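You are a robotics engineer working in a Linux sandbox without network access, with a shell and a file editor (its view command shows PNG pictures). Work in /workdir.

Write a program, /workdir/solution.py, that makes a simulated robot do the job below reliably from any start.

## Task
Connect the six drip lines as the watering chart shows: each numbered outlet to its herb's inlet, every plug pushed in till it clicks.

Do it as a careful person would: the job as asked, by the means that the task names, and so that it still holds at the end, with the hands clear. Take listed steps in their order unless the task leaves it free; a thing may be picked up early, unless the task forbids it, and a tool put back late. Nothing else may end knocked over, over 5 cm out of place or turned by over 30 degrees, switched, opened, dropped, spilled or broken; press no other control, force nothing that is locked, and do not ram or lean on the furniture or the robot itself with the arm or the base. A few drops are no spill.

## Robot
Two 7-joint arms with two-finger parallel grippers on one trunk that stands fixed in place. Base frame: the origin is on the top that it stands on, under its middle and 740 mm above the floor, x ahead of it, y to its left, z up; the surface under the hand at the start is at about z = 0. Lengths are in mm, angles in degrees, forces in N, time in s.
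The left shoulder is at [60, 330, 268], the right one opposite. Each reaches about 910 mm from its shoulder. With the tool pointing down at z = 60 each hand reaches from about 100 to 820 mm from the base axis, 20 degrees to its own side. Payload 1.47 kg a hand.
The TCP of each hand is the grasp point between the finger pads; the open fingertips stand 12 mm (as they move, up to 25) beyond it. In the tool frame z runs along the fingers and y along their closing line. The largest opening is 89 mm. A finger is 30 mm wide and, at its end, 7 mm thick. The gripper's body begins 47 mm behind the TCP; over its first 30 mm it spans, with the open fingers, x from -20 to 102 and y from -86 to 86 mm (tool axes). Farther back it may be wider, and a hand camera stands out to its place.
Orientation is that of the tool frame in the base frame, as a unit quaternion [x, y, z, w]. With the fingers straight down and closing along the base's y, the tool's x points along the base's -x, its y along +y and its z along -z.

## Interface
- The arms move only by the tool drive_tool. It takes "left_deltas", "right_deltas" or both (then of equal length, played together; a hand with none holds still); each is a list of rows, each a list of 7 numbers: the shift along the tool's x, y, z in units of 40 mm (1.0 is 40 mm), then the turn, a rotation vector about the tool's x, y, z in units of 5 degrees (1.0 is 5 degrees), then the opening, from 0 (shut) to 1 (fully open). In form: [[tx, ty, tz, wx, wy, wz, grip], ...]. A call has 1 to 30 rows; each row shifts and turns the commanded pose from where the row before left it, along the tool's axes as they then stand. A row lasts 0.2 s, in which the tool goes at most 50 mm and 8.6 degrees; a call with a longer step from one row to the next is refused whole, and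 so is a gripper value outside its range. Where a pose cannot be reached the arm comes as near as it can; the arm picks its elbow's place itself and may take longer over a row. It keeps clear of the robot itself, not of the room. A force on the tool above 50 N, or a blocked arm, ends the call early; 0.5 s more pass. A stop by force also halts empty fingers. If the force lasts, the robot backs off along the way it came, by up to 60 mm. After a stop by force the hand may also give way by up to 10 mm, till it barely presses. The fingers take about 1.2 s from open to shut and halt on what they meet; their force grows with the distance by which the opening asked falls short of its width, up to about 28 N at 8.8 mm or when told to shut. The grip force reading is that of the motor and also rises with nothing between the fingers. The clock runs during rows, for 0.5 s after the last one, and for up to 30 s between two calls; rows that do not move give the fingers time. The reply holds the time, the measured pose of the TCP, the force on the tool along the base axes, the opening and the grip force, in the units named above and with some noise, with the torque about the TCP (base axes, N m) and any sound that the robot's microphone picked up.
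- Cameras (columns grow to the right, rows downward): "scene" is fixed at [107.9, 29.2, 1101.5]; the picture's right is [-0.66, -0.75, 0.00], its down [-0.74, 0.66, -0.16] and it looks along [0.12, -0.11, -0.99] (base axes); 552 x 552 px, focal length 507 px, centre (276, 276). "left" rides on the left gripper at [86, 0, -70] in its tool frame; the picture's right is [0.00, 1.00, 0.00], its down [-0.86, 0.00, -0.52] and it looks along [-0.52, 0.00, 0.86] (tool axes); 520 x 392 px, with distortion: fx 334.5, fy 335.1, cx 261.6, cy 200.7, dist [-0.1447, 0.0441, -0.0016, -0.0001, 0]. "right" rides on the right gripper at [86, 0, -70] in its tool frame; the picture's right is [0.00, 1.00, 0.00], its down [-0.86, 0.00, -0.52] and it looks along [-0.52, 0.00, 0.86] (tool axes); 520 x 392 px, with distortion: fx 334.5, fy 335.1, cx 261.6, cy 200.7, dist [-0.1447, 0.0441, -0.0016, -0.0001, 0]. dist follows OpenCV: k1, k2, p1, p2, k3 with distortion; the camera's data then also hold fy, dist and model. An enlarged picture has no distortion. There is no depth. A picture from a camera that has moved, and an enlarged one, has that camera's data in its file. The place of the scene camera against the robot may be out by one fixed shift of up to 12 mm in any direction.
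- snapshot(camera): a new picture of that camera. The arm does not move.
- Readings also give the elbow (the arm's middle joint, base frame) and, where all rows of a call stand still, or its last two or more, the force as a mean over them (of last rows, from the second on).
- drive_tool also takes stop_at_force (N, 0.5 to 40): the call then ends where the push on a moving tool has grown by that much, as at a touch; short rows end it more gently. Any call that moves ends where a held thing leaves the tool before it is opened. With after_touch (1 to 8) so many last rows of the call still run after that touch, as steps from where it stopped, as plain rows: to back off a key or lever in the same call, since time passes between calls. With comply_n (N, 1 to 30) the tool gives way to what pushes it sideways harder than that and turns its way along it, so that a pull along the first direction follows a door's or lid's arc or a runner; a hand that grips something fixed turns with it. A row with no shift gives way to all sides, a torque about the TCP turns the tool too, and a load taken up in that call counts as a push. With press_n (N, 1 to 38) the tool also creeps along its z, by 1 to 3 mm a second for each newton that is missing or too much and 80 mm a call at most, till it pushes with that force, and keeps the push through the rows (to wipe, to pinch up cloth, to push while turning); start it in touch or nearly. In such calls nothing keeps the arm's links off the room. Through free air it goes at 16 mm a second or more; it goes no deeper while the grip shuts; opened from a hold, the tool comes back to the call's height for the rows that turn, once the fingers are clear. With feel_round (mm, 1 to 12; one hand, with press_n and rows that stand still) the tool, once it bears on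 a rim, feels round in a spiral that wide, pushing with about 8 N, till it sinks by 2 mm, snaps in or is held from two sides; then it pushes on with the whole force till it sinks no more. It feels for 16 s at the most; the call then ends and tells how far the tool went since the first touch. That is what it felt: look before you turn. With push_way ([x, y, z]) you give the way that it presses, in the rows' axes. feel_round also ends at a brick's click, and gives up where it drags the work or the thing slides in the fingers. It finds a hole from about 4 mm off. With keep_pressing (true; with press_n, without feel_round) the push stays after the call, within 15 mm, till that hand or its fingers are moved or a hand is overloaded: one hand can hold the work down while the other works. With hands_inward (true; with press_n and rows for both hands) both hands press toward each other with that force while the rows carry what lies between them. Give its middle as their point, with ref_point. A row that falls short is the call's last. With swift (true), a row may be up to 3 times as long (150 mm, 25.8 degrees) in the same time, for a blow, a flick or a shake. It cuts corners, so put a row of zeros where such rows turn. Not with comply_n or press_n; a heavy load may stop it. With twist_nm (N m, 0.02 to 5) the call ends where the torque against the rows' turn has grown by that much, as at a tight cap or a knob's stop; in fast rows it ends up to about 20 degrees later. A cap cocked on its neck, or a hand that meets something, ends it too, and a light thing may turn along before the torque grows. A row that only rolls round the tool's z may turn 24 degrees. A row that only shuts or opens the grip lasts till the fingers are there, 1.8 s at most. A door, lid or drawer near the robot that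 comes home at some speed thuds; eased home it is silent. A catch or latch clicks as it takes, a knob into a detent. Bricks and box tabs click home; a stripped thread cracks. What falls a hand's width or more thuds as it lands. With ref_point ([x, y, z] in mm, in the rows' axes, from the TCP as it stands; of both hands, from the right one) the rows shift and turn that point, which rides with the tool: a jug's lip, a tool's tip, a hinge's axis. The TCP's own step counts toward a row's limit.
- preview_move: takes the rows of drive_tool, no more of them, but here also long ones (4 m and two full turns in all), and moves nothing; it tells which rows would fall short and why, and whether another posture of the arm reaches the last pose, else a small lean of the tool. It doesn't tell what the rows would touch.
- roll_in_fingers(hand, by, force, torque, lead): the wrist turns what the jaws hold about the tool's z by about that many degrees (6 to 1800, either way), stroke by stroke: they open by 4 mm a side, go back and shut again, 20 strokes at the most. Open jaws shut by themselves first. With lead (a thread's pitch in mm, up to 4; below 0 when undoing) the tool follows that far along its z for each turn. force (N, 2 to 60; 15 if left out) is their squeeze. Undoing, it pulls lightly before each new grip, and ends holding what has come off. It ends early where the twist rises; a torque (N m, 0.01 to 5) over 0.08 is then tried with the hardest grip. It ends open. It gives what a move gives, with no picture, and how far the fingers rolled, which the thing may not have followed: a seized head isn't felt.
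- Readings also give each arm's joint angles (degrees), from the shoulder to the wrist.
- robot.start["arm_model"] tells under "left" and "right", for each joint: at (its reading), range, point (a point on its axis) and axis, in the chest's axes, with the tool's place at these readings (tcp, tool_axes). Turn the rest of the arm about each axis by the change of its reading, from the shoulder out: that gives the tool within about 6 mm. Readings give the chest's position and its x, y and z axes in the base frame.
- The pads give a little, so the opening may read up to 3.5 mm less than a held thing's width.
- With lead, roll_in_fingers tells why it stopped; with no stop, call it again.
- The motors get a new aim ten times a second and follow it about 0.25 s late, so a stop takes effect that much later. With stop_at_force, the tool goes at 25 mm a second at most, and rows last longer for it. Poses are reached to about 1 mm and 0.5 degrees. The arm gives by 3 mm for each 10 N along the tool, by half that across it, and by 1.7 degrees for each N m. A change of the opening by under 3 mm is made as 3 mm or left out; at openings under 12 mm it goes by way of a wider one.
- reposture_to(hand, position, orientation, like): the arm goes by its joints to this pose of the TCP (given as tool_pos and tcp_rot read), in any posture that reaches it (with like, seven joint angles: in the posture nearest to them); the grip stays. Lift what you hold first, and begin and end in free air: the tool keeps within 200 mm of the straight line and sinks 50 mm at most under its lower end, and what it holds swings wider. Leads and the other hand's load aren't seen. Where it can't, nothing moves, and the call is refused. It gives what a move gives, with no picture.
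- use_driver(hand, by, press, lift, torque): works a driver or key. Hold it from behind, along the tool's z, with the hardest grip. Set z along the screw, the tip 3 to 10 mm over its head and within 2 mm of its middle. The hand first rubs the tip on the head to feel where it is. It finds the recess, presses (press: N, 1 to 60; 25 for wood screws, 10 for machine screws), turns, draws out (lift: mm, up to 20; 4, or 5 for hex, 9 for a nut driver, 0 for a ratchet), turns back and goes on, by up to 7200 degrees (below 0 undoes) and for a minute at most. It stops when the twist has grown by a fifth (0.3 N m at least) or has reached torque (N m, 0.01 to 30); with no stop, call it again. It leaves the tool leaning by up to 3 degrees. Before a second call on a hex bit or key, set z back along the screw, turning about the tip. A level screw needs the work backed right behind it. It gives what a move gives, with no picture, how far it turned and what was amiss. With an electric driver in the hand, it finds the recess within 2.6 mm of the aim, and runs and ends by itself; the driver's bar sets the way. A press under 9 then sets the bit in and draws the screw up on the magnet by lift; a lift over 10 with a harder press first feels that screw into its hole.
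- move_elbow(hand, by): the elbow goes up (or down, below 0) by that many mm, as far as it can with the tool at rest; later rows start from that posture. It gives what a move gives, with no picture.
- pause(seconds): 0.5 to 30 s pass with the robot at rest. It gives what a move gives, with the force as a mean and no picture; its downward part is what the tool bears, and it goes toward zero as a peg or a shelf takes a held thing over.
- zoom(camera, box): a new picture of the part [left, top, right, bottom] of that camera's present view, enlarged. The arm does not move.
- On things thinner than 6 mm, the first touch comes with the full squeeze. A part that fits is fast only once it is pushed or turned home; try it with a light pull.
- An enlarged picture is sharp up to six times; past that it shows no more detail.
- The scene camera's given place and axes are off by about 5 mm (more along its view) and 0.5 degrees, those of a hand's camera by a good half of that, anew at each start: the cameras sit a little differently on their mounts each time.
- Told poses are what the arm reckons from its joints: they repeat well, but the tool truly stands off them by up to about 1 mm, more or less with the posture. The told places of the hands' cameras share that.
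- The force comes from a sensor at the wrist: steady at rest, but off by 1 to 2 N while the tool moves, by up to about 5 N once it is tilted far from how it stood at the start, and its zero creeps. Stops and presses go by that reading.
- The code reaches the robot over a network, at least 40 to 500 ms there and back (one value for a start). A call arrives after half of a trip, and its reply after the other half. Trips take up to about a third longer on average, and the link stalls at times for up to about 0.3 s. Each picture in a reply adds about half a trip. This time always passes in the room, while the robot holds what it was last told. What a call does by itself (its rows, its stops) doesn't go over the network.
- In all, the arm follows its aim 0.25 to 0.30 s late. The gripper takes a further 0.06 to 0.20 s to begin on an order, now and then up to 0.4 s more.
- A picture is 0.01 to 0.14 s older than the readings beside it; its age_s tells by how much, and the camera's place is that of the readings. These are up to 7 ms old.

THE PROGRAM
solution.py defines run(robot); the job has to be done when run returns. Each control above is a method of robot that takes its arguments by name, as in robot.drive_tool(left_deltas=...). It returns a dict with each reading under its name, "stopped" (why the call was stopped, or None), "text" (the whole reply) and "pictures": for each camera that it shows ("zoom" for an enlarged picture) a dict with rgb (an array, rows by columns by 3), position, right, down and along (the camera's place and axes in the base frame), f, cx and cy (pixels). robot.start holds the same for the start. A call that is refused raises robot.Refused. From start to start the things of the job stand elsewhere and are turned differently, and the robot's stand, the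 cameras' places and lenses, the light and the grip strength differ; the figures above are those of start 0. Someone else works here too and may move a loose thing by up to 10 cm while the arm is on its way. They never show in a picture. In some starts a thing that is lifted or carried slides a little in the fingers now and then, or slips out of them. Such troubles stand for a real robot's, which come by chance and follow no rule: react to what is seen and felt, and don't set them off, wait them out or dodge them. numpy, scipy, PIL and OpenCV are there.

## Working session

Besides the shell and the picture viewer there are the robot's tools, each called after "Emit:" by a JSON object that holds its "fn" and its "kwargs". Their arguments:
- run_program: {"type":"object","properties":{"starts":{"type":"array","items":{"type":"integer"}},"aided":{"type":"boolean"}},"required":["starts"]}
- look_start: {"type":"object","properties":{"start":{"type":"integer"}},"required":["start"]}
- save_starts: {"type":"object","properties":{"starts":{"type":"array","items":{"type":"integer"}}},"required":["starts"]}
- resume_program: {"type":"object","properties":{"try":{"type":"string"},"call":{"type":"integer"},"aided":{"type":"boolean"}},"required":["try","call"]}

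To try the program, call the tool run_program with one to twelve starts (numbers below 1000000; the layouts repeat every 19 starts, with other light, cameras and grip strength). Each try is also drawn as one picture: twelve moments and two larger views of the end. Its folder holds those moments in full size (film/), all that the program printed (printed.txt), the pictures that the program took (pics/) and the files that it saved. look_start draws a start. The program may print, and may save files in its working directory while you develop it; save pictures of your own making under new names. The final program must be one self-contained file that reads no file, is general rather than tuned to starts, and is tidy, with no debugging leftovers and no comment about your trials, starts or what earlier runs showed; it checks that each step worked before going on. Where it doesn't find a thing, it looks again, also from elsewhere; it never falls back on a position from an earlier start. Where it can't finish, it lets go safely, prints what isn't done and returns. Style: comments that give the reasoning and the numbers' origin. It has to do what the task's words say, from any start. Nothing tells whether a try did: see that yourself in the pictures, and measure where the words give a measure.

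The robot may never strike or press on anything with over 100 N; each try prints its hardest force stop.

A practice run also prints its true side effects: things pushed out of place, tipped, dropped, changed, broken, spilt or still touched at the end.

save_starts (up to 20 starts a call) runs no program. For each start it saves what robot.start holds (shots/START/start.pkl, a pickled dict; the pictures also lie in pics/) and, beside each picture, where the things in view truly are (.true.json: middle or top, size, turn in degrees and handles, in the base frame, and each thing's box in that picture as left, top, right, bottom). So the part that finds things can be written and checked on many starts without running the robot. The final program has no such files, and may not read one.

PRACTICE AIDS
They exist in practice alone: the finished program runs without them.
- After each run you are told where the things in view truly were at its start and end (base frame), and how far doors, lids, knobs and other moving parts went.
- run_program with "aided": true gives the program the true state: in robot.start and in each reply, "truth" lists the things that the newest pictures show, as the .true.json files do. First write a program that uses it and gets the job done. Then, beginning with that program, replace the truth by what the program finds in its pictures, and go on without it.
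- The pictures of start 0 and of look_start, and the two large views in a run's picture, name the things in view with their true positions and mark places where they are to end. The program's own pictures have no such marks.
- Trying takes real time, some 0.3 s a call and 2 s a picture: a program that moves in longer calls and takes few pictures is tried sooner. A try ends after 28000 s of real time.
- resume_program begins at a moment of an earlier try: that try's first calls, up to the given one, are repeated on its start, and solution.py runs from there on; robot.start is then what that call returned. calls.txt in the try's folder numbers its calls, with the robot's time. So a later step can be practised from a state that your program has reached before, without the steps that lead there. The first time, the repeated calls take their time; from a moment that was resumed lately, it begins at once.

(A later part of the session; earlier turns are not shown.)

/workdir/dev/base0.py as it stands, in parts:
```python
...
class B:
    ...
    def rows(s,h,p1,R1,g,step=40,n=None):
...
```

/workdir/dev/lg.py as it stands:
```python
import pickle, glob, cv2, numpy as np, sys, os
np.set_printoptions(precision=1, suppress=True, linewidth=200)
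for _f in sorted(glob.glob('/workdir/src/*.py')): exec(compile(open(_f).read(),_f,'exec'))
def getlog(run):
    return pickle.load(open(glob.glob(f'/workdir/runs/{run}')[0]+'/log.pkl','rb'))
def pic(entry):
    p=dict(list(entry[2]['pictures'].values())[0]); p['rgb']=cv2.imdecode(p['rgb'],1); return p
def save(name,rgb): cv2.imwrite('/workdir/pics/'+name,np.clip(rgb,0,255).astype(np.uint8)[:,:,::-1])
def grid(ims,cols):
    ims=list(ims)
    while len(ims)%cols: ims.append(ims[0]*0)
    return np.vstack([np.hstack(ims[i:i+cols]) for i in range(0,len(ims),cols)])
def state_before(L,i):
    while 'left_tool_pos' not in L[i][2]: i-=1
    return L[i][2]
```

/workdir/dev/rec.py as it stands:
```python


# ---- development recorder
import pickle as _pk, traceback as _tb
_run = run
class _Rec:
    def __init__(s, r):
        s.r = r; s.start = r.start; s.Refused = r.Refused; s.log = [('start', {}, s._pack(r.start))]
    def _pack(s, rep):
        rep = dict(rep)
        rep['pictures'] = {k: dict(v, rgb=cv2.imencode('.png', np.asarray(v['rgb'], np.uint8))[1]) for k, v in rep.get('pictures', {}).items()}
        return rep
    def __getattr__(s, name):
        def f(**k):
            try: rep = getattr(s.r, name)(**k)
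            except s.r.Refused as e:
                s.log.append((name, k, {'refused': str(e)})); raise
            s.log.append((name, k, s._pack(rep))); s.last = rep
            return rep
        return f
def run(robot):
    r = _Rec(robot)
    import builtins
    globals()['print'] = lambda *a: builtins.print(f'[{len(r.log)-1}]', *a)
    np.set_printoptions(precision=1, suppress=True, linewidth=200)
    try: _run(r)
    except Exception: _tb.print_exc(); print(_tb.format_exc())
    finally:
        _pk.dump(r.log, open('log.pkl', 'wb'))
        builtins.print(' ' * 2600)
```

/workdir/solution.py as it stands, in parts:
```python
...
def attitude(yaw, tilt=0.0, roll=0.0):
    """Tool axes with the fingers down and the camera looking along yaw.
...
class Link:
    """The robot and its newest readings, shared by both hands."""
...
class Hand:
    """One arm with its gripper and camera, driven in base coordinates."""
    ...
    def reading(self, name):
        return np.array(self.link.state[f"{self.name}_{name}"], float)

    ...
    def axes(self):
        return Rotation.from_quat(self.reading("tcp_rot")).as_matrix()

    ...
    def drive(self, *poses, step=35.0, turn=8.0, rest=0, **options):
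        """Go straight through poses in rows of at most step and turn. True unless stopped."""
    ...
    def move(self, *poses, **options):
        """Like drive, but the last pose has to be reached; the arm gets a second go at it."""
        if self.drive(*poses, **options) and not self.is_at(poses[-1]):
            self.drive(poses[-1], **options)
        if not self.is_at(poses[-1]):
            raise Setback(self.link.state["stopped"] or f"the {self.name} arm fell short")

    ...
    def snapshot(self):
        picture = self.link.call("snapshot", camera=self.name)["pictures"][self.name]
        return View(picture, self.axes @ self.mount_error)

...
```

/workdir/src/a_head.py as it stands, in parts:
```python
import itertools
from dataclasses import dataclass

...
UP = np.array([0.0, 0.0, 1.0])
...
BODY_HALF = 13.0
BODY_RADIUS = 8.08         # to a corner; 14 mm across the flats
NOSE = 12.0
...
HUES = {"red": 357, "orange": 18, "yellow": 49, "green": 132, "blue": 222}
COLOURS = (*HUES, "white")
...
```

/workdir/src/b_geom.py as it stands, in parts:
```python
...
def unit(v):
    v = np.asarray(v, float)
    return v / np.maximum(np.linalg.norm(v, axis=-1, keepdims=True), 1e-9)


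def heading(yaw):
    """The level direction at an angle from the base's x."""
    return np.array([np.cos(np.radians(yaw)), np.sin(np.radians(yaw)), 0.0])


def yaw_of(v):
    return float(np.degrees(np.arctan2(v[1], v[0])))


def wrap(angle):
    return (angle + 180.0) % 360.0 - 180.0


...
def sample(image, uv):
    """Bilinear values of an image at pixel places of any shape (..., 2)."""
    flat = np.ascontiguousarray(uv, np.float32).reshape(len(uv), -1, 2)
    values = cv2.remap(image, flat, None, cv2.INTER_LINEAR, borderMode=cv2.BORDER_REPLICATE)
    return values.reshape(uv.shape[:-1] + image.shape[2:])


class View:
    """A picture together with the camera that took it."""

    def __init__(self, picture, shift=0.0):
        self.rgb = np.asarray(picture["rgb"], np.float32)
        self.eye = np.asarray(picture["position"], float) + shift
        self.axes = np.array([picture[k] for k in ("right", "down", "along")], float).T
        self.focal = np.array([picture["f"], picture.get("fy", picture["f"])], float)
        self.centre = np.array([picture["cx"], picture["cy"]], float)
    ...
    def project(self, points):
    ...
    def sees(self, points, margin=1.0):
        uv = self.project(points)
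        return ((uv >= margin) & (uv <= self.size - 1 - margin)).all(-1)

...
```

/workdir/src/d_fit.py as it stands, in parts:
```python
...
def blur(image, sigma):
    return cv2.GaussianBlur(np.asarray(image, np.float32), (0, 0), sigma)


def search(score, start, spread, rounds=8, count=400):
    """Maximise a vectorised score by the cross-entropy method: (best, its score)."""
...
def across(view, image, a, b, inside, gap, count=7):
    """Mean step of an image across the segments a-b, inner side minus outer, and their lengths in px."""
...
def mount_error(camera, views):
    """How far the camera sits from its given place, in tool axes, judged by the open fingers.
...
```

```bash
cd /workdir && cut -c1-700 runs/010_start1/printed.txt | grep -v "^ *$"
```

```text
[5] right [ 230. -560.  330.] -> [ 231.3 -559.3  332.4] [ 29.9 -68.2 -41.  128.3 -40.3 108.9 -93.4] elbow [-146.  -488.   414.1] dt 5.2 [ 0.1  0.  -0.1] None
[6] left [300. 300. 200.] -> [299.6 300.8 200.4] [ 10.9 -47.8  -3.7 159.7  -2.7  68.  -80.6] elbow [-118.2  368.   503.9] dt 3.1 [-0.4  0.   0.3] None
[7] preview [420. 330.  61.] {'stopped': None, 'text': 'every row is in reach', 'every row is in reach': ''}
[8] preview [420. 380.  61.] {'stopped': None, 'text': 'every row is in reach', 'every row is in reach': ''}
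[9] preview [420. 430.  61.] {'stopped': None, 'text': 'every row is in reach', 'every row is in reach': ''}
[10] preview [420. 480.  61.] {'stopped': None, 'text': 'every row is in reach', 'every row is in reach': ''}
[11] preview [420. 550.  61.] {'stopped': None, 'text': 'every row is in reach', 'every row is in reach': ''}
[12] preview [205. 330.  28.] {'stopped': None, 'text': 'left hand would fall short: row 1 (row 1: joint 2, 4 at its end (1 is at the shoulder); short by 37.0 mm and 1.0 degrees; no clear posture reaches the last pose from here; it does with the tool turned by [-11.0, 11.0, 1.0] degrees about the base axes)', 'left hand would fall short': 'row 1 (row 1: joint 2, 4 at its end (1 is at the shoulder); short by 37.0 mm and 1.0 degrees; no clear posture reaches the last pose from here; it does with the tool turned by [-11.0, 11.0, 1.0] degrees about the base axes)'}
[13] left [300. 230. 120.] -> [300.3 229.6 119.8] [ 17.6 -32.7   7.9 165.1   1.6  49.1 -67. ] elbow [-50.9 358.  543. ] dt 2.1 [-0.3  0.1  0.2] None
[14] left [320. 330. 120.] -> [319.1 330.5 119.4] [  22.   -40.4  -26.   168.5  -22.1   48.  -163.8] elbow [-74.1 408.9 522.1] dt 3.1 [ 0.1 -0.2  0.1] None
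[15] left [300. 330. 120.] -> [300.1 330.4 120.2] [  5.3 -40.5  -3.4 170.   -7.1  50.5 -82.8] elbow [-90.  346.9 525.2] dt 3.0 [ 0.2  0.  -0.2] None
[16] left [320. 430. 120.] -> [320.9 429.9 118.9] [  19.2  -40.8  -44.9  163.4  -34.7   51.  -175.5] elbow [-82.  419.1 514.1] dt 3.1 [ 0.1 -0.2 -0.1] None
[17] left [300. 450. 120.] -> [300.3 450.7 120.5] [  1.  -36.6 -28.5 165.1 -25.7  49.8 -95.6] elbow [-77.  357.9 530.9] dt 3.1 [-0.1  0.  -0.1] None
[18] left [320. 550. 120.] -> [319.3 550.3 119.5] [  35.5  -61.1  -73.3  148.9  -61.    70.2 -175.7] elbow [-114.   515.   422.9] dt 3.0 [-0.1  0.5  0.4] None
[19] left [300. 330. 200.] -> [301.1 328.5 199.6] [ 28.5 -52.  -24.1 159.  -20.1  71.6 -69.9] elbow [-106.9  445.3  486. ] dt 3.1 [0.  0.3 0.1] None
[20] left [308. 330. 343.] -> [308.  329.8 342.9] [ 32.1 -48.8 -19.  134.3 -14.1  93.  -71.7] elbow [-90.1 444.  498. ] dt 1.6 [0.3 0.4 0.1] None
[21] hop [  0. -45.   0. 135. -80.   0.   0.] [ -0.7 -45.2   0.5 135.2 -78.9  -0.1  -0.8] dt 2.7
[22] hop [ -30.  -45.   30.  135. -150.  -70.    0.] [ -29.1  -44.7   29.5  135.1 -150.4  -69.6    0.6] dt 2.2
[23] left [300. 330. 200.] -> [300.  329.9 200.3] [ -76.9  -32.    55.6  137.8 -151.1  -64.7   51. ] elbow [ 73.  193.  532.1] dt 2.9 [-0.1  0.2 -0.1] None
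[24] left [205. 330. 114.] -> [204.6 329.6 114.8] [ -44.   -30.4   30.2  162.  -159.5  -46.5   58.3] elbow [ -0.  235.  544.1] dt 2.1 [0.1 0.2 0.1] None
[25] left [205. 330.  60.] -> [205.7 330.8  59.4] [ -47.6  -18.1   36.7  164.7 -159.4  -31.7   59.9] elbow [ 48.9 270.9 560. ] dt 1.0 [0.  0.2 0.2] None
[26] left [320.  60. 100.] -> [321.1  60.3 100.1] [ -89.   -27.2  124.   117.3 -151.8  -47.9   19.6] elbow [101.  169.1 514.9] dt 3.1 [0.7 0.4 0.4] None
[27] preview [420.  50.  61.] {'stopped': None, 'text': 'every row is in reach', 'every row is in reach': ''}
[28] preview [420. -50.  61.] {'stopped': None, 'text': 'every row is in reach', 'every row is in reach': ''}
[29] preview [ 420. -100.   61.] {'stopped': None, 'text': 'every row is in reach', 'every row is in reach': ''}
[30] preview [ 420. -150.   61.] {'stopped': None, 'text': 'left hand would fall short: row 2 (row 2: the arm is stretched; short by 33.0 mm and 0.0 degrees; another posture of the arm reaches the last pose)', 'left hand would fall short': 'row 2 (row 2: the arm is stretched; short by 33.0 mm and 0.0 degrees; another posture of the arm reaches the last pose)'}
[31] left [290. 250. 300.] -> [289.6 251.1 300.7] [ -39.3  -25.    40.6  122.7 -163.6  -77.2   -5.3] elbow [ 14.1 247.9 550.1] dt 2.6 [0.2 0.3 0.3] None
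[32] hop [  0. -45.   0. 135. -80.   0.   0.] [ -0.4 -45.2   0.2 135.5 -77.3  -0.3  -2.6] dt 2.5
[33] hop [  0. -45.   0. 135.   0.  90. -90.] [  0.7 -44.9  -0.4 134.9  -0.2  90.1 -89.4] dt 3.4
[34] yc -64.33333333333333
[35] left [385.  125.7  61. ] -> [385.4 126.1  60.5] [  30.6    0.9    1.8  148.9   -3.5   27.6 -144.5] elbow [108.  299.9 560.2] dt 3.7 [0.5 0.2 0.5] None
[36] left [421.  125.7  61. ] -> [420.9 125.5  61.4] [  29.     5.5    0.9  142.7   -3.3   28.9 -147.1] elbow [130.1 290.  555. ] dt 2.2 [0.4 0.2 0.1] None
[38] left [340.  125.7 100. ] -> [339.9 125.7 100.3] [  32.7  -12.5    4.4  154.3   -1.9   35.7 -141.9] elbow [ 47.9 333.  564.9] dt 1.7 [0.3 0.2 0.2] None
[39] left [385.  125.7 150. ] -> [385.7 125.6 149.1] [  31.3  -11.4    1.6  143.7   -2.    45.6 -145.7] elbow [ 54.  332.1 565.9] dt 1.5 [0.  0.2 0.4] None
[40] left [470.  125.7 150. ] -> [460.  125.2 150.1] [  28.8    0.1   -1.2  131.3   -1.7   45.9 -151.2] elbow [107.  306.  560.9] dt 4.1 [-0.4 -0.1  0.3] stopped in row 17 (left hand): the force on the tool changed by as much as was asked; the commanded pose now lies on the row's line, as far along as the tool got
[42] left [340.  125.7 150. ] -> [339.5 125.9 149.9] [  32.9  -19.6    4.   151.    -0.4   46.  -142.9] elbow [ 17.  354.  561.9] dt 1.8 [ 0.2 -0.2  0. ] None
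[43] left [385.  125.7 200. ] -> [386.  125.7 200.4] [  31.5  -16.1    1.4  138.9   -1.7   55.  -146.2] elbow [ 32.9 345.1 564.1] dt 1.5 [0.2 0.  0.4] None
[44] left [470.  125.7 200. ] -> [463.9 125.5 200.1] [  29.2   -3.2   -1.6  125.9   -2.    54.8 -151.7] elbow [ 92.1 314.1 564. ] dt 4.2 [-1.   0.2  1.3] stopped in row 17 (left hand): the force on the tool changed by as much as was asked; the commanded pose now lies on the row's line, as far along as the tool got
[45] left [340.  125.7 200. ] -> [339.4 125.1 199.4] [  33.2  -24.5    3.7  146.2   -0.2   55.4 -143.1] elbow [ -3.9 368.1 556.1] dt 1.6 [-0.1  0.1  0. ] None
[46] left [385.  125.7 240. ] -> [385.7 126.1 239.2] [  31.8  -18.6    1.1  134.5   -1.6   61.8 -146.3] elbow [ 22.  352.  561.9] dt 1.7 [0.  0.2 0.1] None
[47] left [480.  125.7 240. ] -> [466.7 125.5 240.8] [  29.6   -5.    -2.1  121.    -1.9   61.6 -152. ] elbow [ 84.1 319.1 565.1] dt 4.2 [-2.   0.6  1.3] stopped in row 18 (left hand): the force on the tool changed by as much as was asked; the commanded pose now lies on the row's line, as far along as the tool got
[48] left [340.  125.7 240. ] -> [339.7 126.  239.2] [  33.4  -26.8    3.3  141.2   -0.2   62.9 -143.8] elbow [-13.1 375.  553.1] dt 1.8 [0.1 0.  0.5] None
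[49] left [385.  225.7  61. ] -> [385.1 226.7  61.2] [  26.9   -6.7   -9.3  157.4   -5.3   26.4 -157.6] elbow [ 79.1 330.1 565. ] dt 2.1 [0.3 0.  0.3] None
[50] left [421.  225.7  61. ] -> [417.9 225.6  60.9] [  26.6   -1.4  -10.2  151.7   -2.3   26.3 -161.4] elbow [104. 318. 562.] dt 2.5 [-0.8  0.1  0.7] stopped in row 8 (left hand): the force on the tool changed by as much as was asked; the commanded pose now lies on the row's line, as far along as the tool got
[52] left [340.  225.7 100. ] -> [339.7 225.1 100.6] [  27.2  -23.    -6.9  163.2   -6.1   37.4 -154.3] elbow [  4.1 366.  558. ] dt 1.4 [ 0.  -0.1  0.4] None
[53] left [385.  225.7 150. ] -> [385.7 226.3 150.1] [  27.4  -20.9   -9.5  151.8   -5.5   46.3 -157.7] elbow [ 14.  363.  560.1] dt 1.5 [-0.1  0.1  0.2] None
[54] left [470.  225.7 150. ] -> [452.7 225.7 151. ] [  27.2   -8.2  -11.8  140.1   -4.    44.9 -162. ] elbow [ 73.2 335.2 565. ] dt 3.7 [ 0.1 -0.2  0.2] stopped in row 15 (left hand): the force on the tool changed by as much as was asked; the commanded pose now lies on the row's line, as far along as the tool got
[56] left [340.  225.7 150. ] -> [339.3 224.5 149.8] [  28.   -31.1   -7.   159.6   -6.1   48.5 -154. ] elbow [-31.3 386.1 546.1] dt 1.6 [ 0.2 -0.1  0.1] None
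[57] left [385.  225.7 200. ] -> [386.3 225.6 200. ] [  28.3  -25.4   -9.6  146.4   -5.8   56.4 -157.1] elbow [ -6.1 374.9 555. ] dt 1.4 [0.3 0.2 0.4] None
[58] left [470.  225.7 200. ] -> [454.8 225.7 200.5] [  28.3  -12.1  -12.4  134.8   -4.7   54.3 -161.4] elbow [ 56. 345. 565.] dt 3.9 [-1.2  0.2  1.5] stopped in row 16 (left hand): the force on the tool changed by as much as was asked; the commanded pose now lies on the row's line, as far along as the tool got
[59] left [340.  225.7 200. ] -> [339.6 226.  199.8] [  28.9  -36.    -7.2  154.    -6.3   59.  -154.1] elbow [-50.9 399.  536. ] dt 1.6 [-0.2  0.3  0.2] None
[60] left [385.  225.7 240. ] -> [386.  226.3 239.4] [  29.2  -28.3  -10.   141.9   -5.9   63.2 -156.8] elbow [-16.8 384.  550.9] dt 1.5 [ 0.3 -0.3  0. ] None
[61] left [480.  225.7 240. ] -> [478.9 226.  241.3] [  29.1  -10.3  -13.9  126.3   -4.    60.7 -162.5] elbow [ 64. 342. 565.] dt 4.4 [-0.1 -0.3  0.3] None
[62] left [340.  225.7 240. ] -> [339.4 226.  239.7] [  29.9  -38.1   -7.3  148.5   -6.3   66.6 -153.9] elbow [-57.9 405.  530.9] dt 1.7 [-0.3 -0.1  0.3] None
[63] left [385.  325.7  61. ] -> [384.  326.3  60.8] [  25.1  -10.7  -26.5  160.5  -10.5   26.7 -171.6] elbow [ 63.1 355.  565. ] dt 2.2 [-0.2  0.2  0.3] None
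[64] left [421.  325.7  61. ] -> [412.5 325.   61.8] [  27.1   -5.3  -27.2  155.3   -5.5   26.6 -175. ] elbow [ 88.1 342.9 564.2] dt 2.2 [-0.6  0.1  0.6] stopped in row 8 (left hand): the force on the tool changed by as much as was asked; the commanded pose now lies on the row's line, as far along as the tool got
[66] left [340.  325.7 100. ] -> [339.5 325.7  99.7] [  20.   -29.9  -22.4  167.1  -17.7   39.  -166.2] elbow [-31.  384.1 545.9] dt 1.5 [0.4 0.1 0.2] None
[67] left [385.  325.7 150. ] -> [385.6 325.3 149.5] [  23.8  -26.2  -23.2  154.6  -13.8   47.8 -168.7] elbow [ -9.9 384.  552. ] dt 1.5 [0.  0.3 0.2] None
[68] left [470.  325.7 150. ] -> [450.8 325.3 150.9] [  27.3  -12.1  -26.4  142.8   -7.7   45.4 -173.2] elbow [ 57.  358.  563.9] dt 3.6 [-1.3  0.5  1.1] stopped in row 15 (left hand): the force on the tool changed by as much as was asked; the commanded pose now lies on the row's line, as far along as the tool got
[70] left [340.  325.7 150. ] -> [339.4 325.9 148.6] [  21.   -38.1  -21.1  162.7  -16.7   51.4 -166.3] elbow [-66.1 399.  528.9] dt 1.6 [0.1 0.2 0.3] None
[71] left [385.  325.7 200. ] -> [385.9 325.7 200.7] [  24.4  -31.4  -21.8  149.2  -13.4   58.3 -167.7] elbow [-33.1 394.1 542.9] dt 1.5 [0.  0.1 0.4] None
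[72] left [470.  325.7 200. ] -> [452.5 326.3 200.4] [  27.6  -16.7  -25.6  137.9   -9.    54.7 -171.9] elbow [ 35.9 368.  562. ] dt 3.7 [-1.9  0.5  2.4] stopped in row 16 (left hand): the force on the tool changed by as much as was asked; the commanded pose now lies on the row's line, as far along as the tool got
[73] left [340.  325.7 200. ] -> [340.  325.8 198.5] [  22.3  -43.2  -19.4  156.9  -15.6   61.9 -165.7] elbow [-85.1 408.1 516.1] dt 1.5 [0.2 0.  0.2] None
[74] left [385.  325.7 240. ] -> [385.  325.7 240.1] [  25.6  -34.   -21.5  144.2  -12.9   65.7 -168. ] elbow [-43.  400.9 538. ] dt 1.4 [ 0.  -0.2  0.2] None
[75] left [480.  325.7 240. ] -> [479.3 326.1 240.8] [  29.1  -13.9  -26.5  128.6   -7.4   61.  -173.2] elbow [ 50.  363.  564.1] dt 4.7 [-0.3  0.1  0.4] None
[76] left [340.  325.7 240. ] -> [339.8 325.  239.9] [  23.8  -44.9  -18.4  151.   -14.6   69.8 -164.8] elbow [-90.  413.9 510.9] dt 1.6 [-0.1  0.   0.3] None
```

View /workdir/runs/010_start1/film.png

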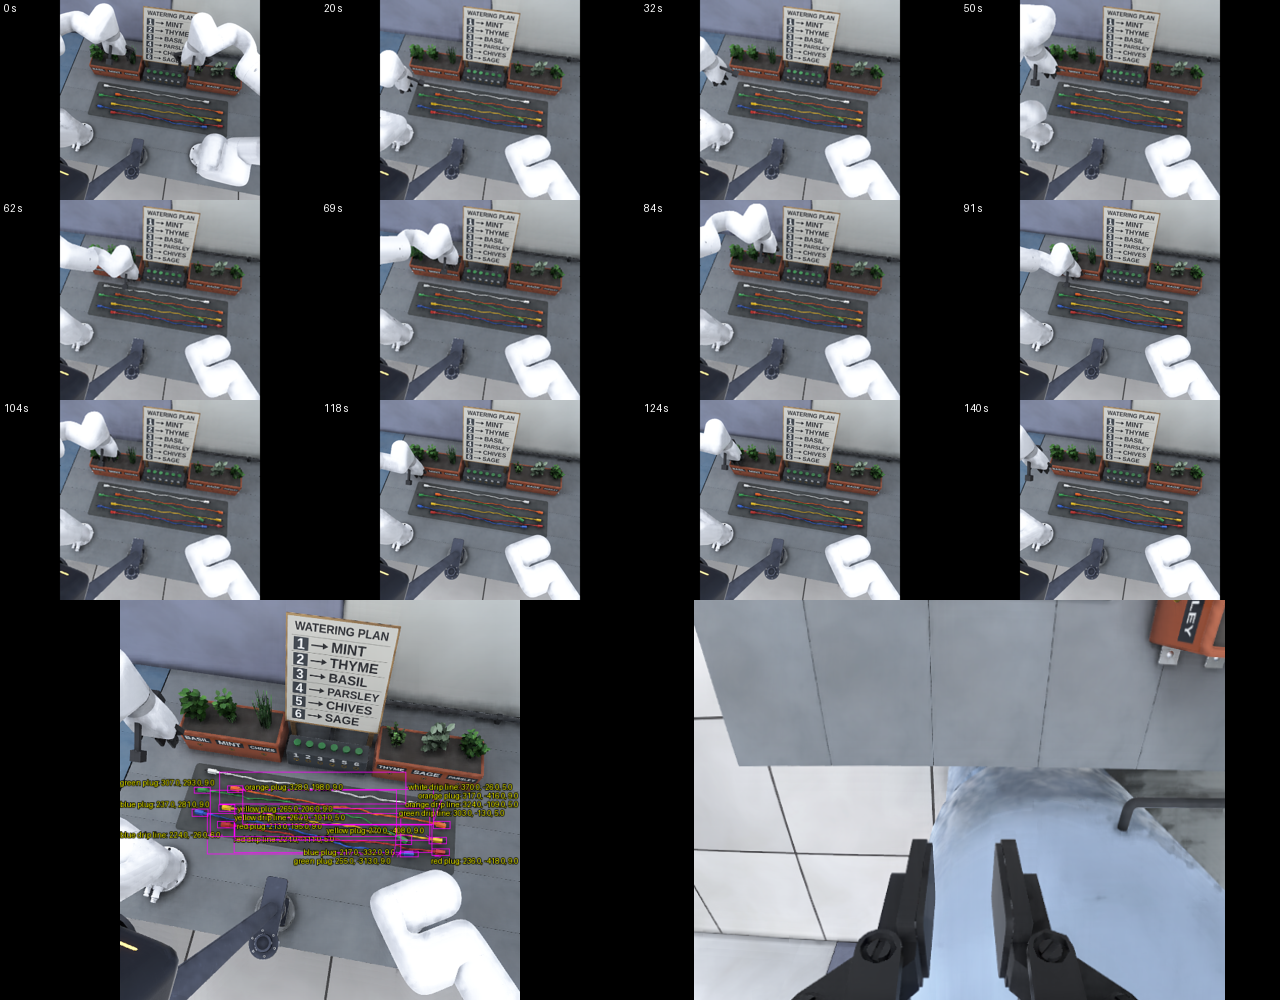

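```bash
cd /workdir && cat > dev/ex7.py <<'E'
def run(robot):
    link=Link(robot); H={n:Hand(link,n) for n in ('left','right')}
    def P(x,y,z,yaw=0,tilt=0): return (np.array([x,y,z],float),attitude(yaw,tilt))
    def T(x,y,z,tilt,roll):
        A=attitude(0,tilt,roll); return (np.array([x,y,z],float)-A@[0,0,20],A)
    for h in H.values():
        p=h.position; h.asked=16
        h.move((np.array([min(p[0],340),p[1],340]),h.axes))
    r,l=H['right'],H['left']
    r.drive(P(300,-330,330,-90),P(230,-560,300,-90))
    tr=robot.snapshot(camera='scene')['truth']
    yc=np.mean([t['centre'][1] for t in tr if 'line' in t['name']]); print('yc',yc)
    for h in (l,r):
        h.drive(P(300,330*h.side,200,45*h.side))
        for rel in (190,290,390):
            y=yc+rel*h.side
            for tilt,roll,z,dy in ((0,0,42,0),(8,0,42,0),(0,20,42,0),(0,-20,42,0),(0,0,42,25),(0,0,42,50),(0,0,130,0)):
                h.drive(T(370,y+dy,z,tilt,roll),T(395,y+dy,z,tilt,roll)); h.drive(T(421 if z<100 else 480,y+dy,z,tilt,roll),stop_at_force=3,step=5)
                print(rel*h.side,'tilt',tilt,'roll',roll,'z',z,'dy',dy,h.position+h.axes@[0,0,20]-[0,y,0],h.force,h.reading('wrist_torque')*1000,bool(link.state['stopped']))
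                h.drive(T(370,y+dy,z,tilt,roll))
        h.drive(P(300,330*h.side,200,45*h.side),P(230,560*h.side,300,90*h.side))
E
cat src/*.py dev/ex7.py dev/rec.py > solution.py
```

```text
(no output)
```

Emit:
{"fn": "run_program", "kwargs": {"starts": [0,6], "aided": true}}

```text
start 0: the program ran to its end; ended at 220 s after 136 calls; force stops 0; side effects: none; picture: runs/011_start0/film.png
truly, at the start (base frame, mm): red drip line middle [236.0, -199.0, 5.0]; red plug middle [254.0, 107.0, 9.0], turned -3.0 degrees; red plug middle [223.0, -506.0, 9.0], turned -117.0 degrees; blue drip line middle [207.0, -108.0, 5.0]; blue plug middle [212.0, 199.0, 9.0], turned -57.0 degrees; blue plug middle [213.0, -414.0, 9.0], turned -117.0 degrees; yellow drip line middle [277.0, -196.0, 7.0]; yellow plug middle [271.0, 110.0, 9.0], turned 2.0 degrees; yellow plug middle [278.0, -503.0, 9.0], turned -177.0 degrees; green drip line middle [282.0, -135.0, 8.0]; green plug middle [288.0, 172.0, 9.0], turned -1.0 degrees; green plug middle [236.0, -437.0, 9.0], turned 169.0 degrees; orange drip line middle [335.0, -197.0, 5.0]; orange plug middle [328.0, 110.0, 9.0], turned -69.0 degrees; orange plug middle [342.0, -504.0, 9.0], turned -93.0 degrees; white drip line middle [348.0, -113.0, 5.0]
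truly, at the end (base frame, mm): red drip line middle [236.0, -199.0, 5.0]; red plug middle [254.0, 107.0, 9.0], turned -3.0 degrees; red plug middle [223.0, -506.0, 9.0], turned -117.0 degrees; blue drip line middle [207.0, -108.0, 5.0]; blue plug middle [212.0, 199.0, 9.0], turned -57.0 degrees; yellow drip line middle [277.0, -196.0, 7.0]; yellow plug middle [271.0, 110.0, 9.0], turned 2.0 degrees; yellow plug middle [278.0, -503.0, 9.0], turned -177.0 degrees; green drip line middle [282.0, -135.0, 8.0]; green plug middle [288.0, 172.0, 9.0], turned -1.0 degrees; green plug middle [236.0, -437.0, 9.0], turned 169.0 degrees; orange drip line middle [335.0, -197.0, 5.0]; orange plug middle [328.0, 110.0, 9.0], turned -69.0 degrees; orange plug middle [342.0, -504.0, 9.0], turned -93.0 degrees; white drip line middle [348.0, -113.0, 5.0]; white plug middle [345.0, 194.0, 9.0], turned -80.0 degrees

start 6: the program ran to its end; ended at 224 s after 136 calls; force stops 0; side effects: none; picture: runs/011_start6/film.png
truly, at the start (base frame, mm): red drip line middle [205.0, 5.0, 5.0]; red plug middle [205.0, 312.0, 9.0], turned -113.0 degrees; red plug middle [205.0, -302.0, 9.0], turned -46.0 degrees; blue drip line middle [228.0, 92.0, 5.0]; blue plug middle [236.0, 399.0, 9.0], turned -141.0 degrees; blue plug middle [220.0, -215.0, 9.0], turned -97.0 degrees; yellow drip line middle [266.0, -12.0, 5.0]; yellow plug middle [279.0, 295.0, 9.0], turned -43.0 degrees; yellow plug middle [254.0, -319.0, 9.0], turned -112.0 degrees; green drip line middle [301.0, 66.0, 5.0]; green plug middle [306.0, 373.0, 9.0], turned -77.0 degrees; green plug middle [296.0, -241.0, 9.0], turned -79.0 degrees; orange drip line middle [330.0, -5.0, 5.0]; orange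 plug middle [321.0, 302.0, 9.0], turned -39.0 degrees; orange plug middle [340.0, -312.0, 9.0], turned -108.0 degrees; white drip line middle [359.0, 62.0, 5.0]
truly, at the end (base frame, mm): red drip line middle [205.0, 5.0, 5.0]; red plug middle [205.0, 312.0, 9.0], turned -113.0 degrees; red plug middle [205.0, -302.0, 9.0], turned -46.0 degrees; blue drip line middle [228.0, 92.0, 5.0]; blue plug middle [236.0, 399.0, 9.0], turned -141.0 degrees; blue plug middle [220.0, -215.0, 9.0], turned -97.0 degrees; yellow drip line middle [266.0, -12.0, 5.0]; yellow plug middle [279.0, 295.0, 9.0], turned -43.0 degrees; yellow plug middle [254.0, -319.0, 9.0], turned -112.0 degrees; green drip line middle [301.0, 66.0, 5.0]; green plug middle [306.0, 373.0, 9.0], turned -77.0 degrees; green plug middle [296.0, -241.0, 9.0], turned -79.0 degrees; orange drip line middle [330.0, -5.0, 5.0]; orange plug middle [321.0, 302.0, 9.0], turned -39.0 degrees; orange plug middle [340.0, -312.0, 9.0], turned -108.0 degrees; white drip line middle [359.0, 62.0, 5.0]
```

```bash
cd /workdir && for s in 0 6; do cut -c1-200 runs/011_start$s/printed.txt | grep -v "^ *$" | grep -v "False"; done
```

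```text
[6] yc -158.0
[18] 190 tilt 0 roll -20 z 42 dy 0 [420.3   0.3  42.2] [-0.9 -0.2 -0.6] [-30. -50.  60.] True
[27] 190 tilt 0 roll 0 z 130 dy 0 [426.1   0.4 129.5] [-0.2 -0.2 -0.1] [ 40. -20.   0.] True
[30] 290 tilt 0 roll 0 z 42 dy 0 [412.7  -0.3  42.5] [-0.1  0.1  0. ] [  0. -10.   0.] True
[36] 290 tilt 0 roll 20 z 42 dy 0 [419.7  -0.5  41.8] [-0.1  0.   0.6] [  0.   0. -10.] True
[42] 290 tilt 0 roll 0 z 42 dy 25 [416.4  24.3  42.1] [ 0.1 -0.2  0.1] [ 40.  20. -10.] True
[48] 290 tilt 0 roll 0 z 130 dy 0 [455.4  -5.2 126.7] [-7.6  2.5  2.9] [-120. -570.   90.] True
[51] 390 tilt 0 roll 0 z 42 dy 0 [408.1  -0.4  41.7] [ 0.   0.  -0.1] [20. 10.  0.] True
[57] 390 tilt 0 roll 20 z 42 dy 0 [417.2  -0.3  41.2] [-0.9 -1.3  0.3] [150. -90. -60.] True
[60] 390 tilt 0 roll -20 z 42 dy 0 [418.5  -0.6  42. ] [-0.2  0.1 -0.4] [-50. -10.  20.] True
[63] 390 tilt 0 roll 0 z 42 dy 25 [413.   24.9  42. ] [-0.7  0.1  0. ] [  0. -80.   0.] True
[69] 390 tilt 0 roll 0 z 130 dy 0 [450.2   0.8 129.5] [-0.2  0.2 -0.4] [-20. -30. -10.] True
[74] -190 tilt 0 roll 0 z 42 dy 0 [420.1  -0.7  41.9] [-0.8  0.6 -0.9] [-70. -80.  20.] True
[80] -190 tilt 0 roll 20 z 42 dy 0 [420.6   0.4  41.5] [-0.4  0.   0. ] [  0. -40. -30.] True
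[92] -190 tilt 0 roll 0 z 130 dy 0 [461.3  -0.6 130.1] [-1.2  0.1 -0.5] [-40.   0. -20.] True
[95] -290 tilt 0 roll 0 z 42 dy 0 [408.6   0.3  41.4] [ 0.   0.2 -0.4] [-40.   0.   0.] True
[101] -290 tilt 0 roll 20 z 42 dy 0 [417.8   0.4  41.7] [ 0.   0.2 -0.2] [-20. -10. -10.] True
[104] -290 tilt 0 roll -20 z 42 dy 0 [418.6  -0.1  41.2] [-0.1  0.1 -0.4] [-40.   0.   0.] True
[107] -290 tilt 0 roll 0 z 42 dy 25 [414.6  24.9  42.2] [-1.2  0.3  0.5] [ -30. -130.  -10.] True
[113] -290 tilt 0 roll 0 z 130 dy 0 [451.8   0.1 129.9] [-0.5 -0.7  0.4] [ 70. -20. -10.] True
[116] -390 tilt 0 roll 0 z 42 dy 0 [416.    0.4  41.8] [-0.5  0.4 -0.2] [-60. -80.   0.] True
[122] -390 tilt 0 roll 20 z 42 dy 0 [421.9  -0.1  42.8] [-0.5  0.   0.1] [  0. -60. -20.] True
[128] -390 tilt 0 roll 0 z 42 dy 25 [420.2  25.1  41.8] [-0.3 -0.2 -0.1] [ 30. -40.   0.] True
[134] -390 tilt 0 roll 0 z 130 dy 0 [457.6   0.4 129.5] [-0.1  0.  -0.4] [ 10.  60. -10.] True
[6] yc 34.666666666666664
[27] 190 tilt 0 roll 0 z 130 dy 0 [426.    0.5 130.1] [-1.   0.   0.5] [  10. -110.    0.] True
[30] 290 tilt 0 roll 0 z 42 dy 0 [411.6  -1.1  41.9] [-0.1 -0.2 -0.5] [ 40. -10.   0.] True
[39] 290 tilt 0 roll -20 z 42 dy 0 [420.    0.8  42.1] [-0.6 -0.2  0.2] [70.  0. 10.] True
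[42] 290 tilt 0 roll 0 z 42 dy 25 [413.8  24.7  41.9] [ 0.   0.1 -0.2] [10. 10.  0.] True
[48] 290 tilt 0 roll 0 z 130 dy 0 [449.3   0.1 129.8] [-0.3 -0.2 -0.1] [ 40.  10. -10.] True
[51] 390 tilt 0 roll 0 z 42 dy 0 [408.6   0.1  42.3] [ 0.3  0.  -0.3] [10. 60.  0.] True
[57] 390 tilt 0 roll 20 z 42 dy 0 [419.9  -0.2  42.2] [-0.5 -0.4 -0.2] [ 90. -40.  10.] True
[60] 390 tilt 0 roll -20 z 42 dy 0 [415.3   0.1  41.6] [ 0.3 -0.4 -0.4] [ 40.  70. -40.] True
[63] 390 tilt 0 roll 0 z 42 dy 25 [410.7  24.6  42.3] [ 0.2 -0.2 -0.3] [ 40.  50. -10.] True
[66] 390 tilt 0 roll 0 z 42 dy 50 [420.4  50.   41.5] [-0.1  0.  -0.4] [30.  0.  0.] True
[69] 390 tilt 0 roll 0 z 130 dy 0 [448.9  -0.8 130.6] [-1.1  0.8  0.8] [60. 20. 20.] True
[74] -190 tilt 0 roll 0 z 42 dy 0 [419.7  -0.4  42.9] [-1.1 -0.6  1.2] [  90. -120.    0.] True
[80] -190 tilt 0 roll 20 z 42 dy 0 [419.8   0.6  40.9] [-1.3 -0.3  1.7] [-20. -80. -70.] True
[83] -190 tilt 0 roll -20 z 42 dy 0 [420.5  -1.   41.7] [ 0.3 -0.3 -0.1] [ 30.  40. -20.] True
[86] -190 tilt 0 roll 0 z 42 dy 25 [421.   25.   41.9] [-0.2 -0.7  0.5] [100.   0.   0.] True
[92] -190 tilt 0 roll 0 z 130 dy 0 [459.4   0.4 130.1] [-0.5  0.1  1.1] [40.  0. 10.] True
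[95] -290 tilt 0 roll 0 z 42 dy 0 [408.3  -0.1  41.6] [ 0.  -0.7  0.9] [110.  20.  10.] True
[101] -290 tilt 0 roll 20 z 42 dy 0 [419.6  -0.3  41.9] [-1.  -1.8  1.2] [180. -80. -60.] True
[104] -290 tilt 0 roll -20 z 42 dy 0 [415.4  -0.   42.5] [-0.3 -0.1 -0.4] [ 10.  20. -10.] True
[107] -290 tilt 0 roll 0 z 42 dy 25 [410.7  25.4  42. ] [-0.8 -0.3  0.6] [ 60. -80. -10.] True
[110] -290 tilt 0 roll 0 z 42 dy 50 [420.3  50.1  41.5] [ 0.3 -0.8  0.3] [130.  50. -10.] True
[113] -290 tilt 0 roll 0 z 130 dy 0 [449.   -0.4 129.8] [-0.4 -0.5  0.8] [ 90. -40.  10.] True
[116] -390 tilt 0 roll 0 z 42 dy 0 [414.7  -0.5  41. ] [ 0.  -0.6  0.4] [100.   0.  10.] True
[125] -390 tilt 0 roll -20 z 42 dy 0 [420.9   0.8  41.6] [-4.8 -0.9  3.7] [ 260. -240.  270.] True
[128] -390 tilt 0 roll 0 z 42 dy 25 [416.3  25.   42. ] [0.1 0.  0. ] [ 0. 20. 10.] True
[134] -390 tilt 0 roll 0 z 130 dy 0 [455.9   0.6 129.8] [-1.  -0.9  0.8] [100.  20.  10.] True
```

```bash
cd /workdir && cp src/c_motion.py dev/old_motion.py && cat > src/f_plug.py <<'E'
# ------------------------------------------------------------ plugs and lines

@dataclass(eq=False)
class Plug:
    colour: str
    centre: np.ndarray
    axis: np.ndarray               # toward the nose
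    roll: float = 0.0              # 0 with a flat side down
    clarity: float = 0.0           # how well the pictures bear this pose out
    crowded: bool = False          # something lies where a finger has to go

    @property
    def yaw(self):
        return yaw_of(self.axis)

    @property
    def pitch(self):
        return float(np.degrees(np.arcsin(self.axis[2])))

    @property
    def tip(self):
        return self.centre + (BODY_HALF + NOSE) * self.axis

    def carried(self, before, after):
        """This plug after the tool that holds it went from one pose to another."""
        turn = after[1] @ before[1].T
        return replace(self, centre=after[0] + turn @ (self.centre - before[0]), axis=turn @ self.axis)


def balanced(rgb):
    """The picture without its colour cast, taking the mat, table and fingers as grey."""
    pixels = rgb.reshape(-1, 3)
    top = pixels.max(1)
    grey = pixels[(pixels.min(1) > 0.7 * top) & (top > 30) & (top < 245)]
    return rgb / np.median(grey / grey.mean(1, keepdims=True), 0) if len(grey) else rgb


class Plan:
    """A picture redrawn as seen from above, in squares of 1 mm, with a mask for each line's colour."""

    def __init__(self, view, low, high, z):
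        self.view, self.z = view, z
        self.corner = np.round(low[:2])
        x, y = np.meshgrid(np.arange(self.corner[0], high[0]), np.arange(self.corner[1], high[1]))
        self.points = np.stack([x, y, np.full_like(x, z)], -1)
        self.seen = view.sees(self.points)
        rgb = balanced(sample(blur(view.rgb, 0.6), view.project(self.points)))
        hue, purity, light = cv2.split(cv2.cvtColor(rgb, cv2.COLOR_RGB2HSV))
        nearest = np.argmin([np.abs(wrap(hue - h)) for h in HUES.values()], 0)
        vivid = (purity > 0.35) & (purity * light > 30)
        self.masks = {colour: vivid & (nearest == i) for i, colour in enumerate(HUES)}
        # White is what is narrow and clearly lighter than the ground around it.
        ground = cv2.morphologyEx(blur(rgb.min(2), 1.5), cv2.MORPH_OPEN, np.ones((25, 25)))
        ground = np.maximum(ground, cv2.medianBlur(np.clip(rgb.min(2), 0, 255).astype(np.uint8), 51))
        self.masks["white"] = (purity < 0.25) & (rgb.min(2) > ground + 0.3 * (255 - ground))
        self.masks = {colour: np.float32(mask & self.seen) for colour, mask in self.masks.items()}
        self.taken = np.max(list(self.masks.values()), 0)

    def at(self, image, points):
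        return sample(image, points[..., :2] - self.corner)

    def share(self, mask, centres, axes, along, aside):
        """How much of a grid of points, laid out about each centre and axis, lies in the mask."""
        a, b = (np.ravel(v)[:, None] for v in np.meshgrid(along, aside))
        axes = np.reshape(axes, (-1, 1, 3))
        return self.at(mask, np.reshape(centres, (-1, 1, 3)) + a * axes + b * np.cross(UP, axes)).mean(1)

    def plugs(self, colour):
        """Thick pieces of one colour that end on one side and go on thinly on the other."""
        mask = self.masks[colour]
        thick = cv2.distanceTransform(np.uint8(mask), cv2.DIST_L2, 3)
        spots = self.points[(thick > 5) & (thick < 13) & (thick > cv2.dilate(thick, np.ones((5, 5))) - 1)]
        if not len(spots):
            return []
        ways = np.array([heading(yaw) for yaw in range(0, 360, 8)])
        centres, axes = np.repeat(spots, len(ways), 0), np.tile(ways, (len(spots), 1))
        soft = blur(mask, 1.0)

        def share(along, aside):
            return self.share(soft, centres, axes, along, aside)

        fit = (share([-11, -6, 0, 6, 11], [-5.5, 0, 5.5]) + 0.5 * share([-17, -21, -25], [0]) - 0.5
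               - 0.6 * share([17, 21, 25], [-3, 0, 3]) - 0.4 * share([-17, -21, -25], [-7.5, 7.5])
               - 0.4 * share([-9, 0, 9], [-12, 12]))
        found = []
        while fit.max() > 0.5:
            best = fit.argmax()
            found.append(Plug(colour, centres[best], axes[best], clarity=float(fit[best])))
            fit[np.linalg.norm(centres - centres[best], axis=1) < 15] = 0
        return found


def prism(poses):
    """Corners (n, 2 ends, 6, 3) and face normals (n, 8, 3) of plug bodies at (x, y, z, yaw, pitch, roll)."""
    frames = Rotation.from_euler("ZYX", poses[:, 3:] * [1, -1, 1], degrees=True).as_matrix()
    angles = np.radians(np.arange(0, 360, 30))
    spokes = np.stack([0 * angles, np.cos(angles), np.sin(angles)], 1)
    ends = np.array([[-1.0, 0, 0], [1.0, 0, 0]])
    corners = BODY_HALF * ends[:, None] + BODY_RADIUS * spokes[::2]
    return (poses[:, None, None, :3] + np.einsum("nij,ekj->neki", frames, corners),
            np.einsum("nij,kj->nki", frames, np.vstack([spokes[1::2], ends])))


def fit_plug(views, plug, spread):
    """The pose at which the edges of the plug's body lie on edges in the pictures."""
    k = np.arange(6)
    # Each of the 18 edges as its two corners and the two faces that meet in it.
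    first, second = np.r_[k, k, k + 6], np.r_[k + 6, (k + 1) % 6, (k + 1) % 6 + 6]
    face_a, face_b = np.r_[k, k, k], np.r_[(k - 1) % 6, 0 * k + 6, 0 * k + 7]
    if plug.colour in HUES:
        tint = unit(np.cos(np.radians(HUES[plug.colour] - np.array([0, 120, 240]))))
    else:
        tint = np.full(3, 1 / 3)
    pose = np.array([*plug.centre, plug.yaw, plug.pitch, plug.roll])
    spread = np.array(spread, float)
    for gap, narrowing in ((1.2, 1.0), (0.5, 0.35), (0.22, 0.15)):
        scales = [view.focal[0] / np.linalg.norm(plug.centre - view.eye) for view in views]
        images = [blur(view.rgb, max(0.8 * gap * scale, 0.6)) for view, scale in zip(views, scales)]

        def score(poses):
            corners, normals = prism(poses)
            corners = corners.reshape(-1, 12, 3)
            total = 0
            for view, image, scale in zip(views, images, scales):
                facing = np.einsum("nki,nki->nk", normals, unit(view.eye - corners[:, [0, 1, 2, 3, 4, 5, 0, 6]]))
                # A face seen nearly edge on has its two edges in one place; they count once.
                shown = np.clip(0.5 + 4 * facing, 0, 1)
                a, b = shown[:, face_a], shown[:, face_b]
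                step, length = across(view, image, corners[:, first], corners[:, second],
                                      poses[:, None, :3], max(gap * scale, 0.8), count=5)
                edge = np.maximum(a, b) * np.arcsinh(np.linalg.norm(step, axis=-1) / 10)
                outline = np.abs(a - b) * np.arcsinh(step @ tint / 10)
                total = total + (length * (edge + outline)).sum(1) / (length * np.maximum(a, b)).sum(1)
            return total / len(views)

        pose, clarity = search(score, pose, spread * narrowing, rounds=6, count=240)
    axis = np.cos(np.radians(pose[4])) * heading(pose[3]) + np.sin(np.radians(pose[4])) * UP
    return replace(plug, centre=pose[:3], axis=axis, roll=(pose[5] + 30) % 60 - 30, clarity=clarity)


E
sed -i 's/^from dataclasses import dataclass/from dataclasses import dataclass, replace/' src/a_head.py
python3 - <<'E'
s=open('/workdir/src/b_geom.py').read()
old=s[s.index("    flat = np.ascontiguousarray"):s.index("class View")]
new='''    rows = np.ascontiguousarray(uv, np.float32).reshape(len(uv), -1, 2)
    values = [cv2.remap(image, rows[i:i + 30000], None, cv2.INTER_LINEAR, borderMode=cv2.BORDER_REPLICATE)
              for i in range(0, len(rows), 30000)]      # OpenCV takes under 2^15 rows at once
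    return np.concatenate(values).reshape(uv.shape[:-1] + image.shape[2:])


'''
open('/workdir/src/b_geom.py','w').write(s.replace(old,new))
E
cat >> dev/lg.py <<'E'
def draw_plug(view,plug,im=None,col=(255,0,255),S=1):
    im=cv2.resize(view.rgb,None,fx=S,fy=S,interpolation=cv2.INTER_CUBIC) if im is None else im
    c,n=prism(np.array([[*plug.centre,plug.yaw,plug.pitch,plug.roll]])); uv=(view.project(c[0])+0.5)*S-0.5
    L=lambda a,b: cv2.line(im,tuple(int(round(v)) for v in a),tuple(int(round(v)) for v in b),col,1)
    for k in range(6):
        if n[0,k]@(view.eye-c[0,0,k])>0:
            L(uv[0,k],uv[1,k]); L(uv[0,(k+1)%6],uv[1,(k+1)%6]); L(uv[1,k],uv[1,(k+1)%6])
        L(uv[0,k],uv[0,(k+1)%6])
    L((view.project(plug.centre+13*plug.axis)+.5)*S-.5,(view.project(plug.tip)+.5)*S-.5)
    return im
def plan_img(P):
    cols=dict(red=(255,0,0),orange=(255,128,0),yellow=(255,255,0),green=(0,200,0),blue=(0,80,255),white=(255,255,255))
    im=sum(P.masks[c][...,None]*np.float32(cols[c]) for c in cols)+40*P.seen[...,None]
    return np.ascontiguousarray(im,np.float32)
E
cat > /tmp/a.py <<'E'
exec(open('/workdir/dev/lg.py').read())
import time
ims=[];fs=[]
for run in ('009_start0','009_start6'):
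    L=getlog(run)
    Z=[i for i,e in enumerate(L) if e[0]=='zoom']
    tr=[e[2]['truth'] for e in L if e[0]=='snapshot' and e[1]['camera']=='scene'][0]
    ME={}
    for h,i0 in (('left',1),('right',2)):
        cam=View(pic(L[i0])); st=L[0][2]; R=Rotation.from_quat(st[h+'_tcp_rot']).as_matrix(); cam.eye=(cam.eye-st[h+'_tool_pos'])@R; cam.axes=R.T@cam.axes
        ME[h]=mount_error(cam,[View(pic(e)) for e in L if e[0]=='snapshot' and e[1]['camera']==h][1:5])
    def V(i):
        h=L[i][1]['camera']; R=Rotation.from_quat(state_before(L,i)[h+'_tcp_rot']).as_matrix(); return View(pic(L[i]),R@ME[h])
    for n,i in enumerate(Z):
        v=V(i)
        if v.eye[2]>500:
            yc=(v.eye+v.axes[:,2]*(9-v.eye[2])/v.axes[2,2])[1]
            t=time.time(); P=Plan(v,np.array([135,yc-280]),[455,yc+279.4+round(yc-280)-(yc-280)],9); im=plan_img(P)
            ps=[p for c in COLOURS for p in P.plugs(c)]
            print(run,i,'%.2f'%(time.time()-t),[(p.colour,p.centre[:2].tolist(),round(p.yaw),round(p.clarity,2)) for p in ps])
            for p in ps: cv2.arrowedLine(im,tuple((p.centre[:2]-P.corner).astype(int)),tuple((p.tip[:2]-P.corner).astype(int)),(255,0,255),1)
            ims.append(im.transpose(1,0,2)[::-1,::-1])
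        elif 170<v.eye[2]<200:
            c=v.eye+v.axes[:,2]*(9-v.eye[2])/v.axes[2,2]
            P=Plan(v,c-60,c+60,9); p=min([p for k in COLOURS for p in P.plugs(k)],key=lambda p:np.linalg.norm(p.centre-c))
            t=time.time();p1=fit_plug([v],p,[1.5,1.5,1.5,5,3,12]); v2=V(Z[n+1]); p2=fit_plug([v,v2],p1,[1.5,1.5,2,2,3,12]); p3=fit_plug([v2],p1,[1.5,1.5,2,2,3,12])
            tt=[x['centre'] for x in tr if x['name']==p.colour+' plug' and abs(x['centre'][1]-p.centre[1])<30]
            print('  ',p.colour,tt,'%.2f'%(time.time()-t),*[f'\n       {q.centre} {q.yaw:.1f} {q.pitch:.1f} {q.roll:.1f} cl {q.clarity:.2f}' for q in (p,p1,p2,p3)])
            fs.append(draw_plug(v2,p2)[::-1,::-1])
save('a.png',grid(ims,3)); save('b.png',grid(fs,4))
E
python3 /tmp/a.py
```

```text
009_start0 19 0.17 [('red', [249.0, 101.0], -104, 0.51), ('orange', [329.0, 106.0], -72, 0.57), ('yellow', [269.0, 97.0], -112, 0.57)]
009_start0 20 0.18 [('green', [232.0, -427.0], 96, 0.63), ('blue', [211.0, -411.0], -80, 0.88), ('white', [348.0, -418.0], -88, 0.95)]Traceback (most recent call last):
  File "/tmp/a.py", line 25, in <module>
    P=Plan(v,c-60,c+60,9); p=min([p for k in COLOURS for p in P.plugs(k)],key=lambda p:np.linalg.norm(p.centre-c))
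                             ~~~^^^^^^^^^^^^^^^^^^^^^^^^^^^^^^^^^^^^^^^^^^^^^^^^^^^^^^^^^^^^^^^^^^^^^^^^^^^^^^^^^^
ValueError: min() iterable argument is empty
```

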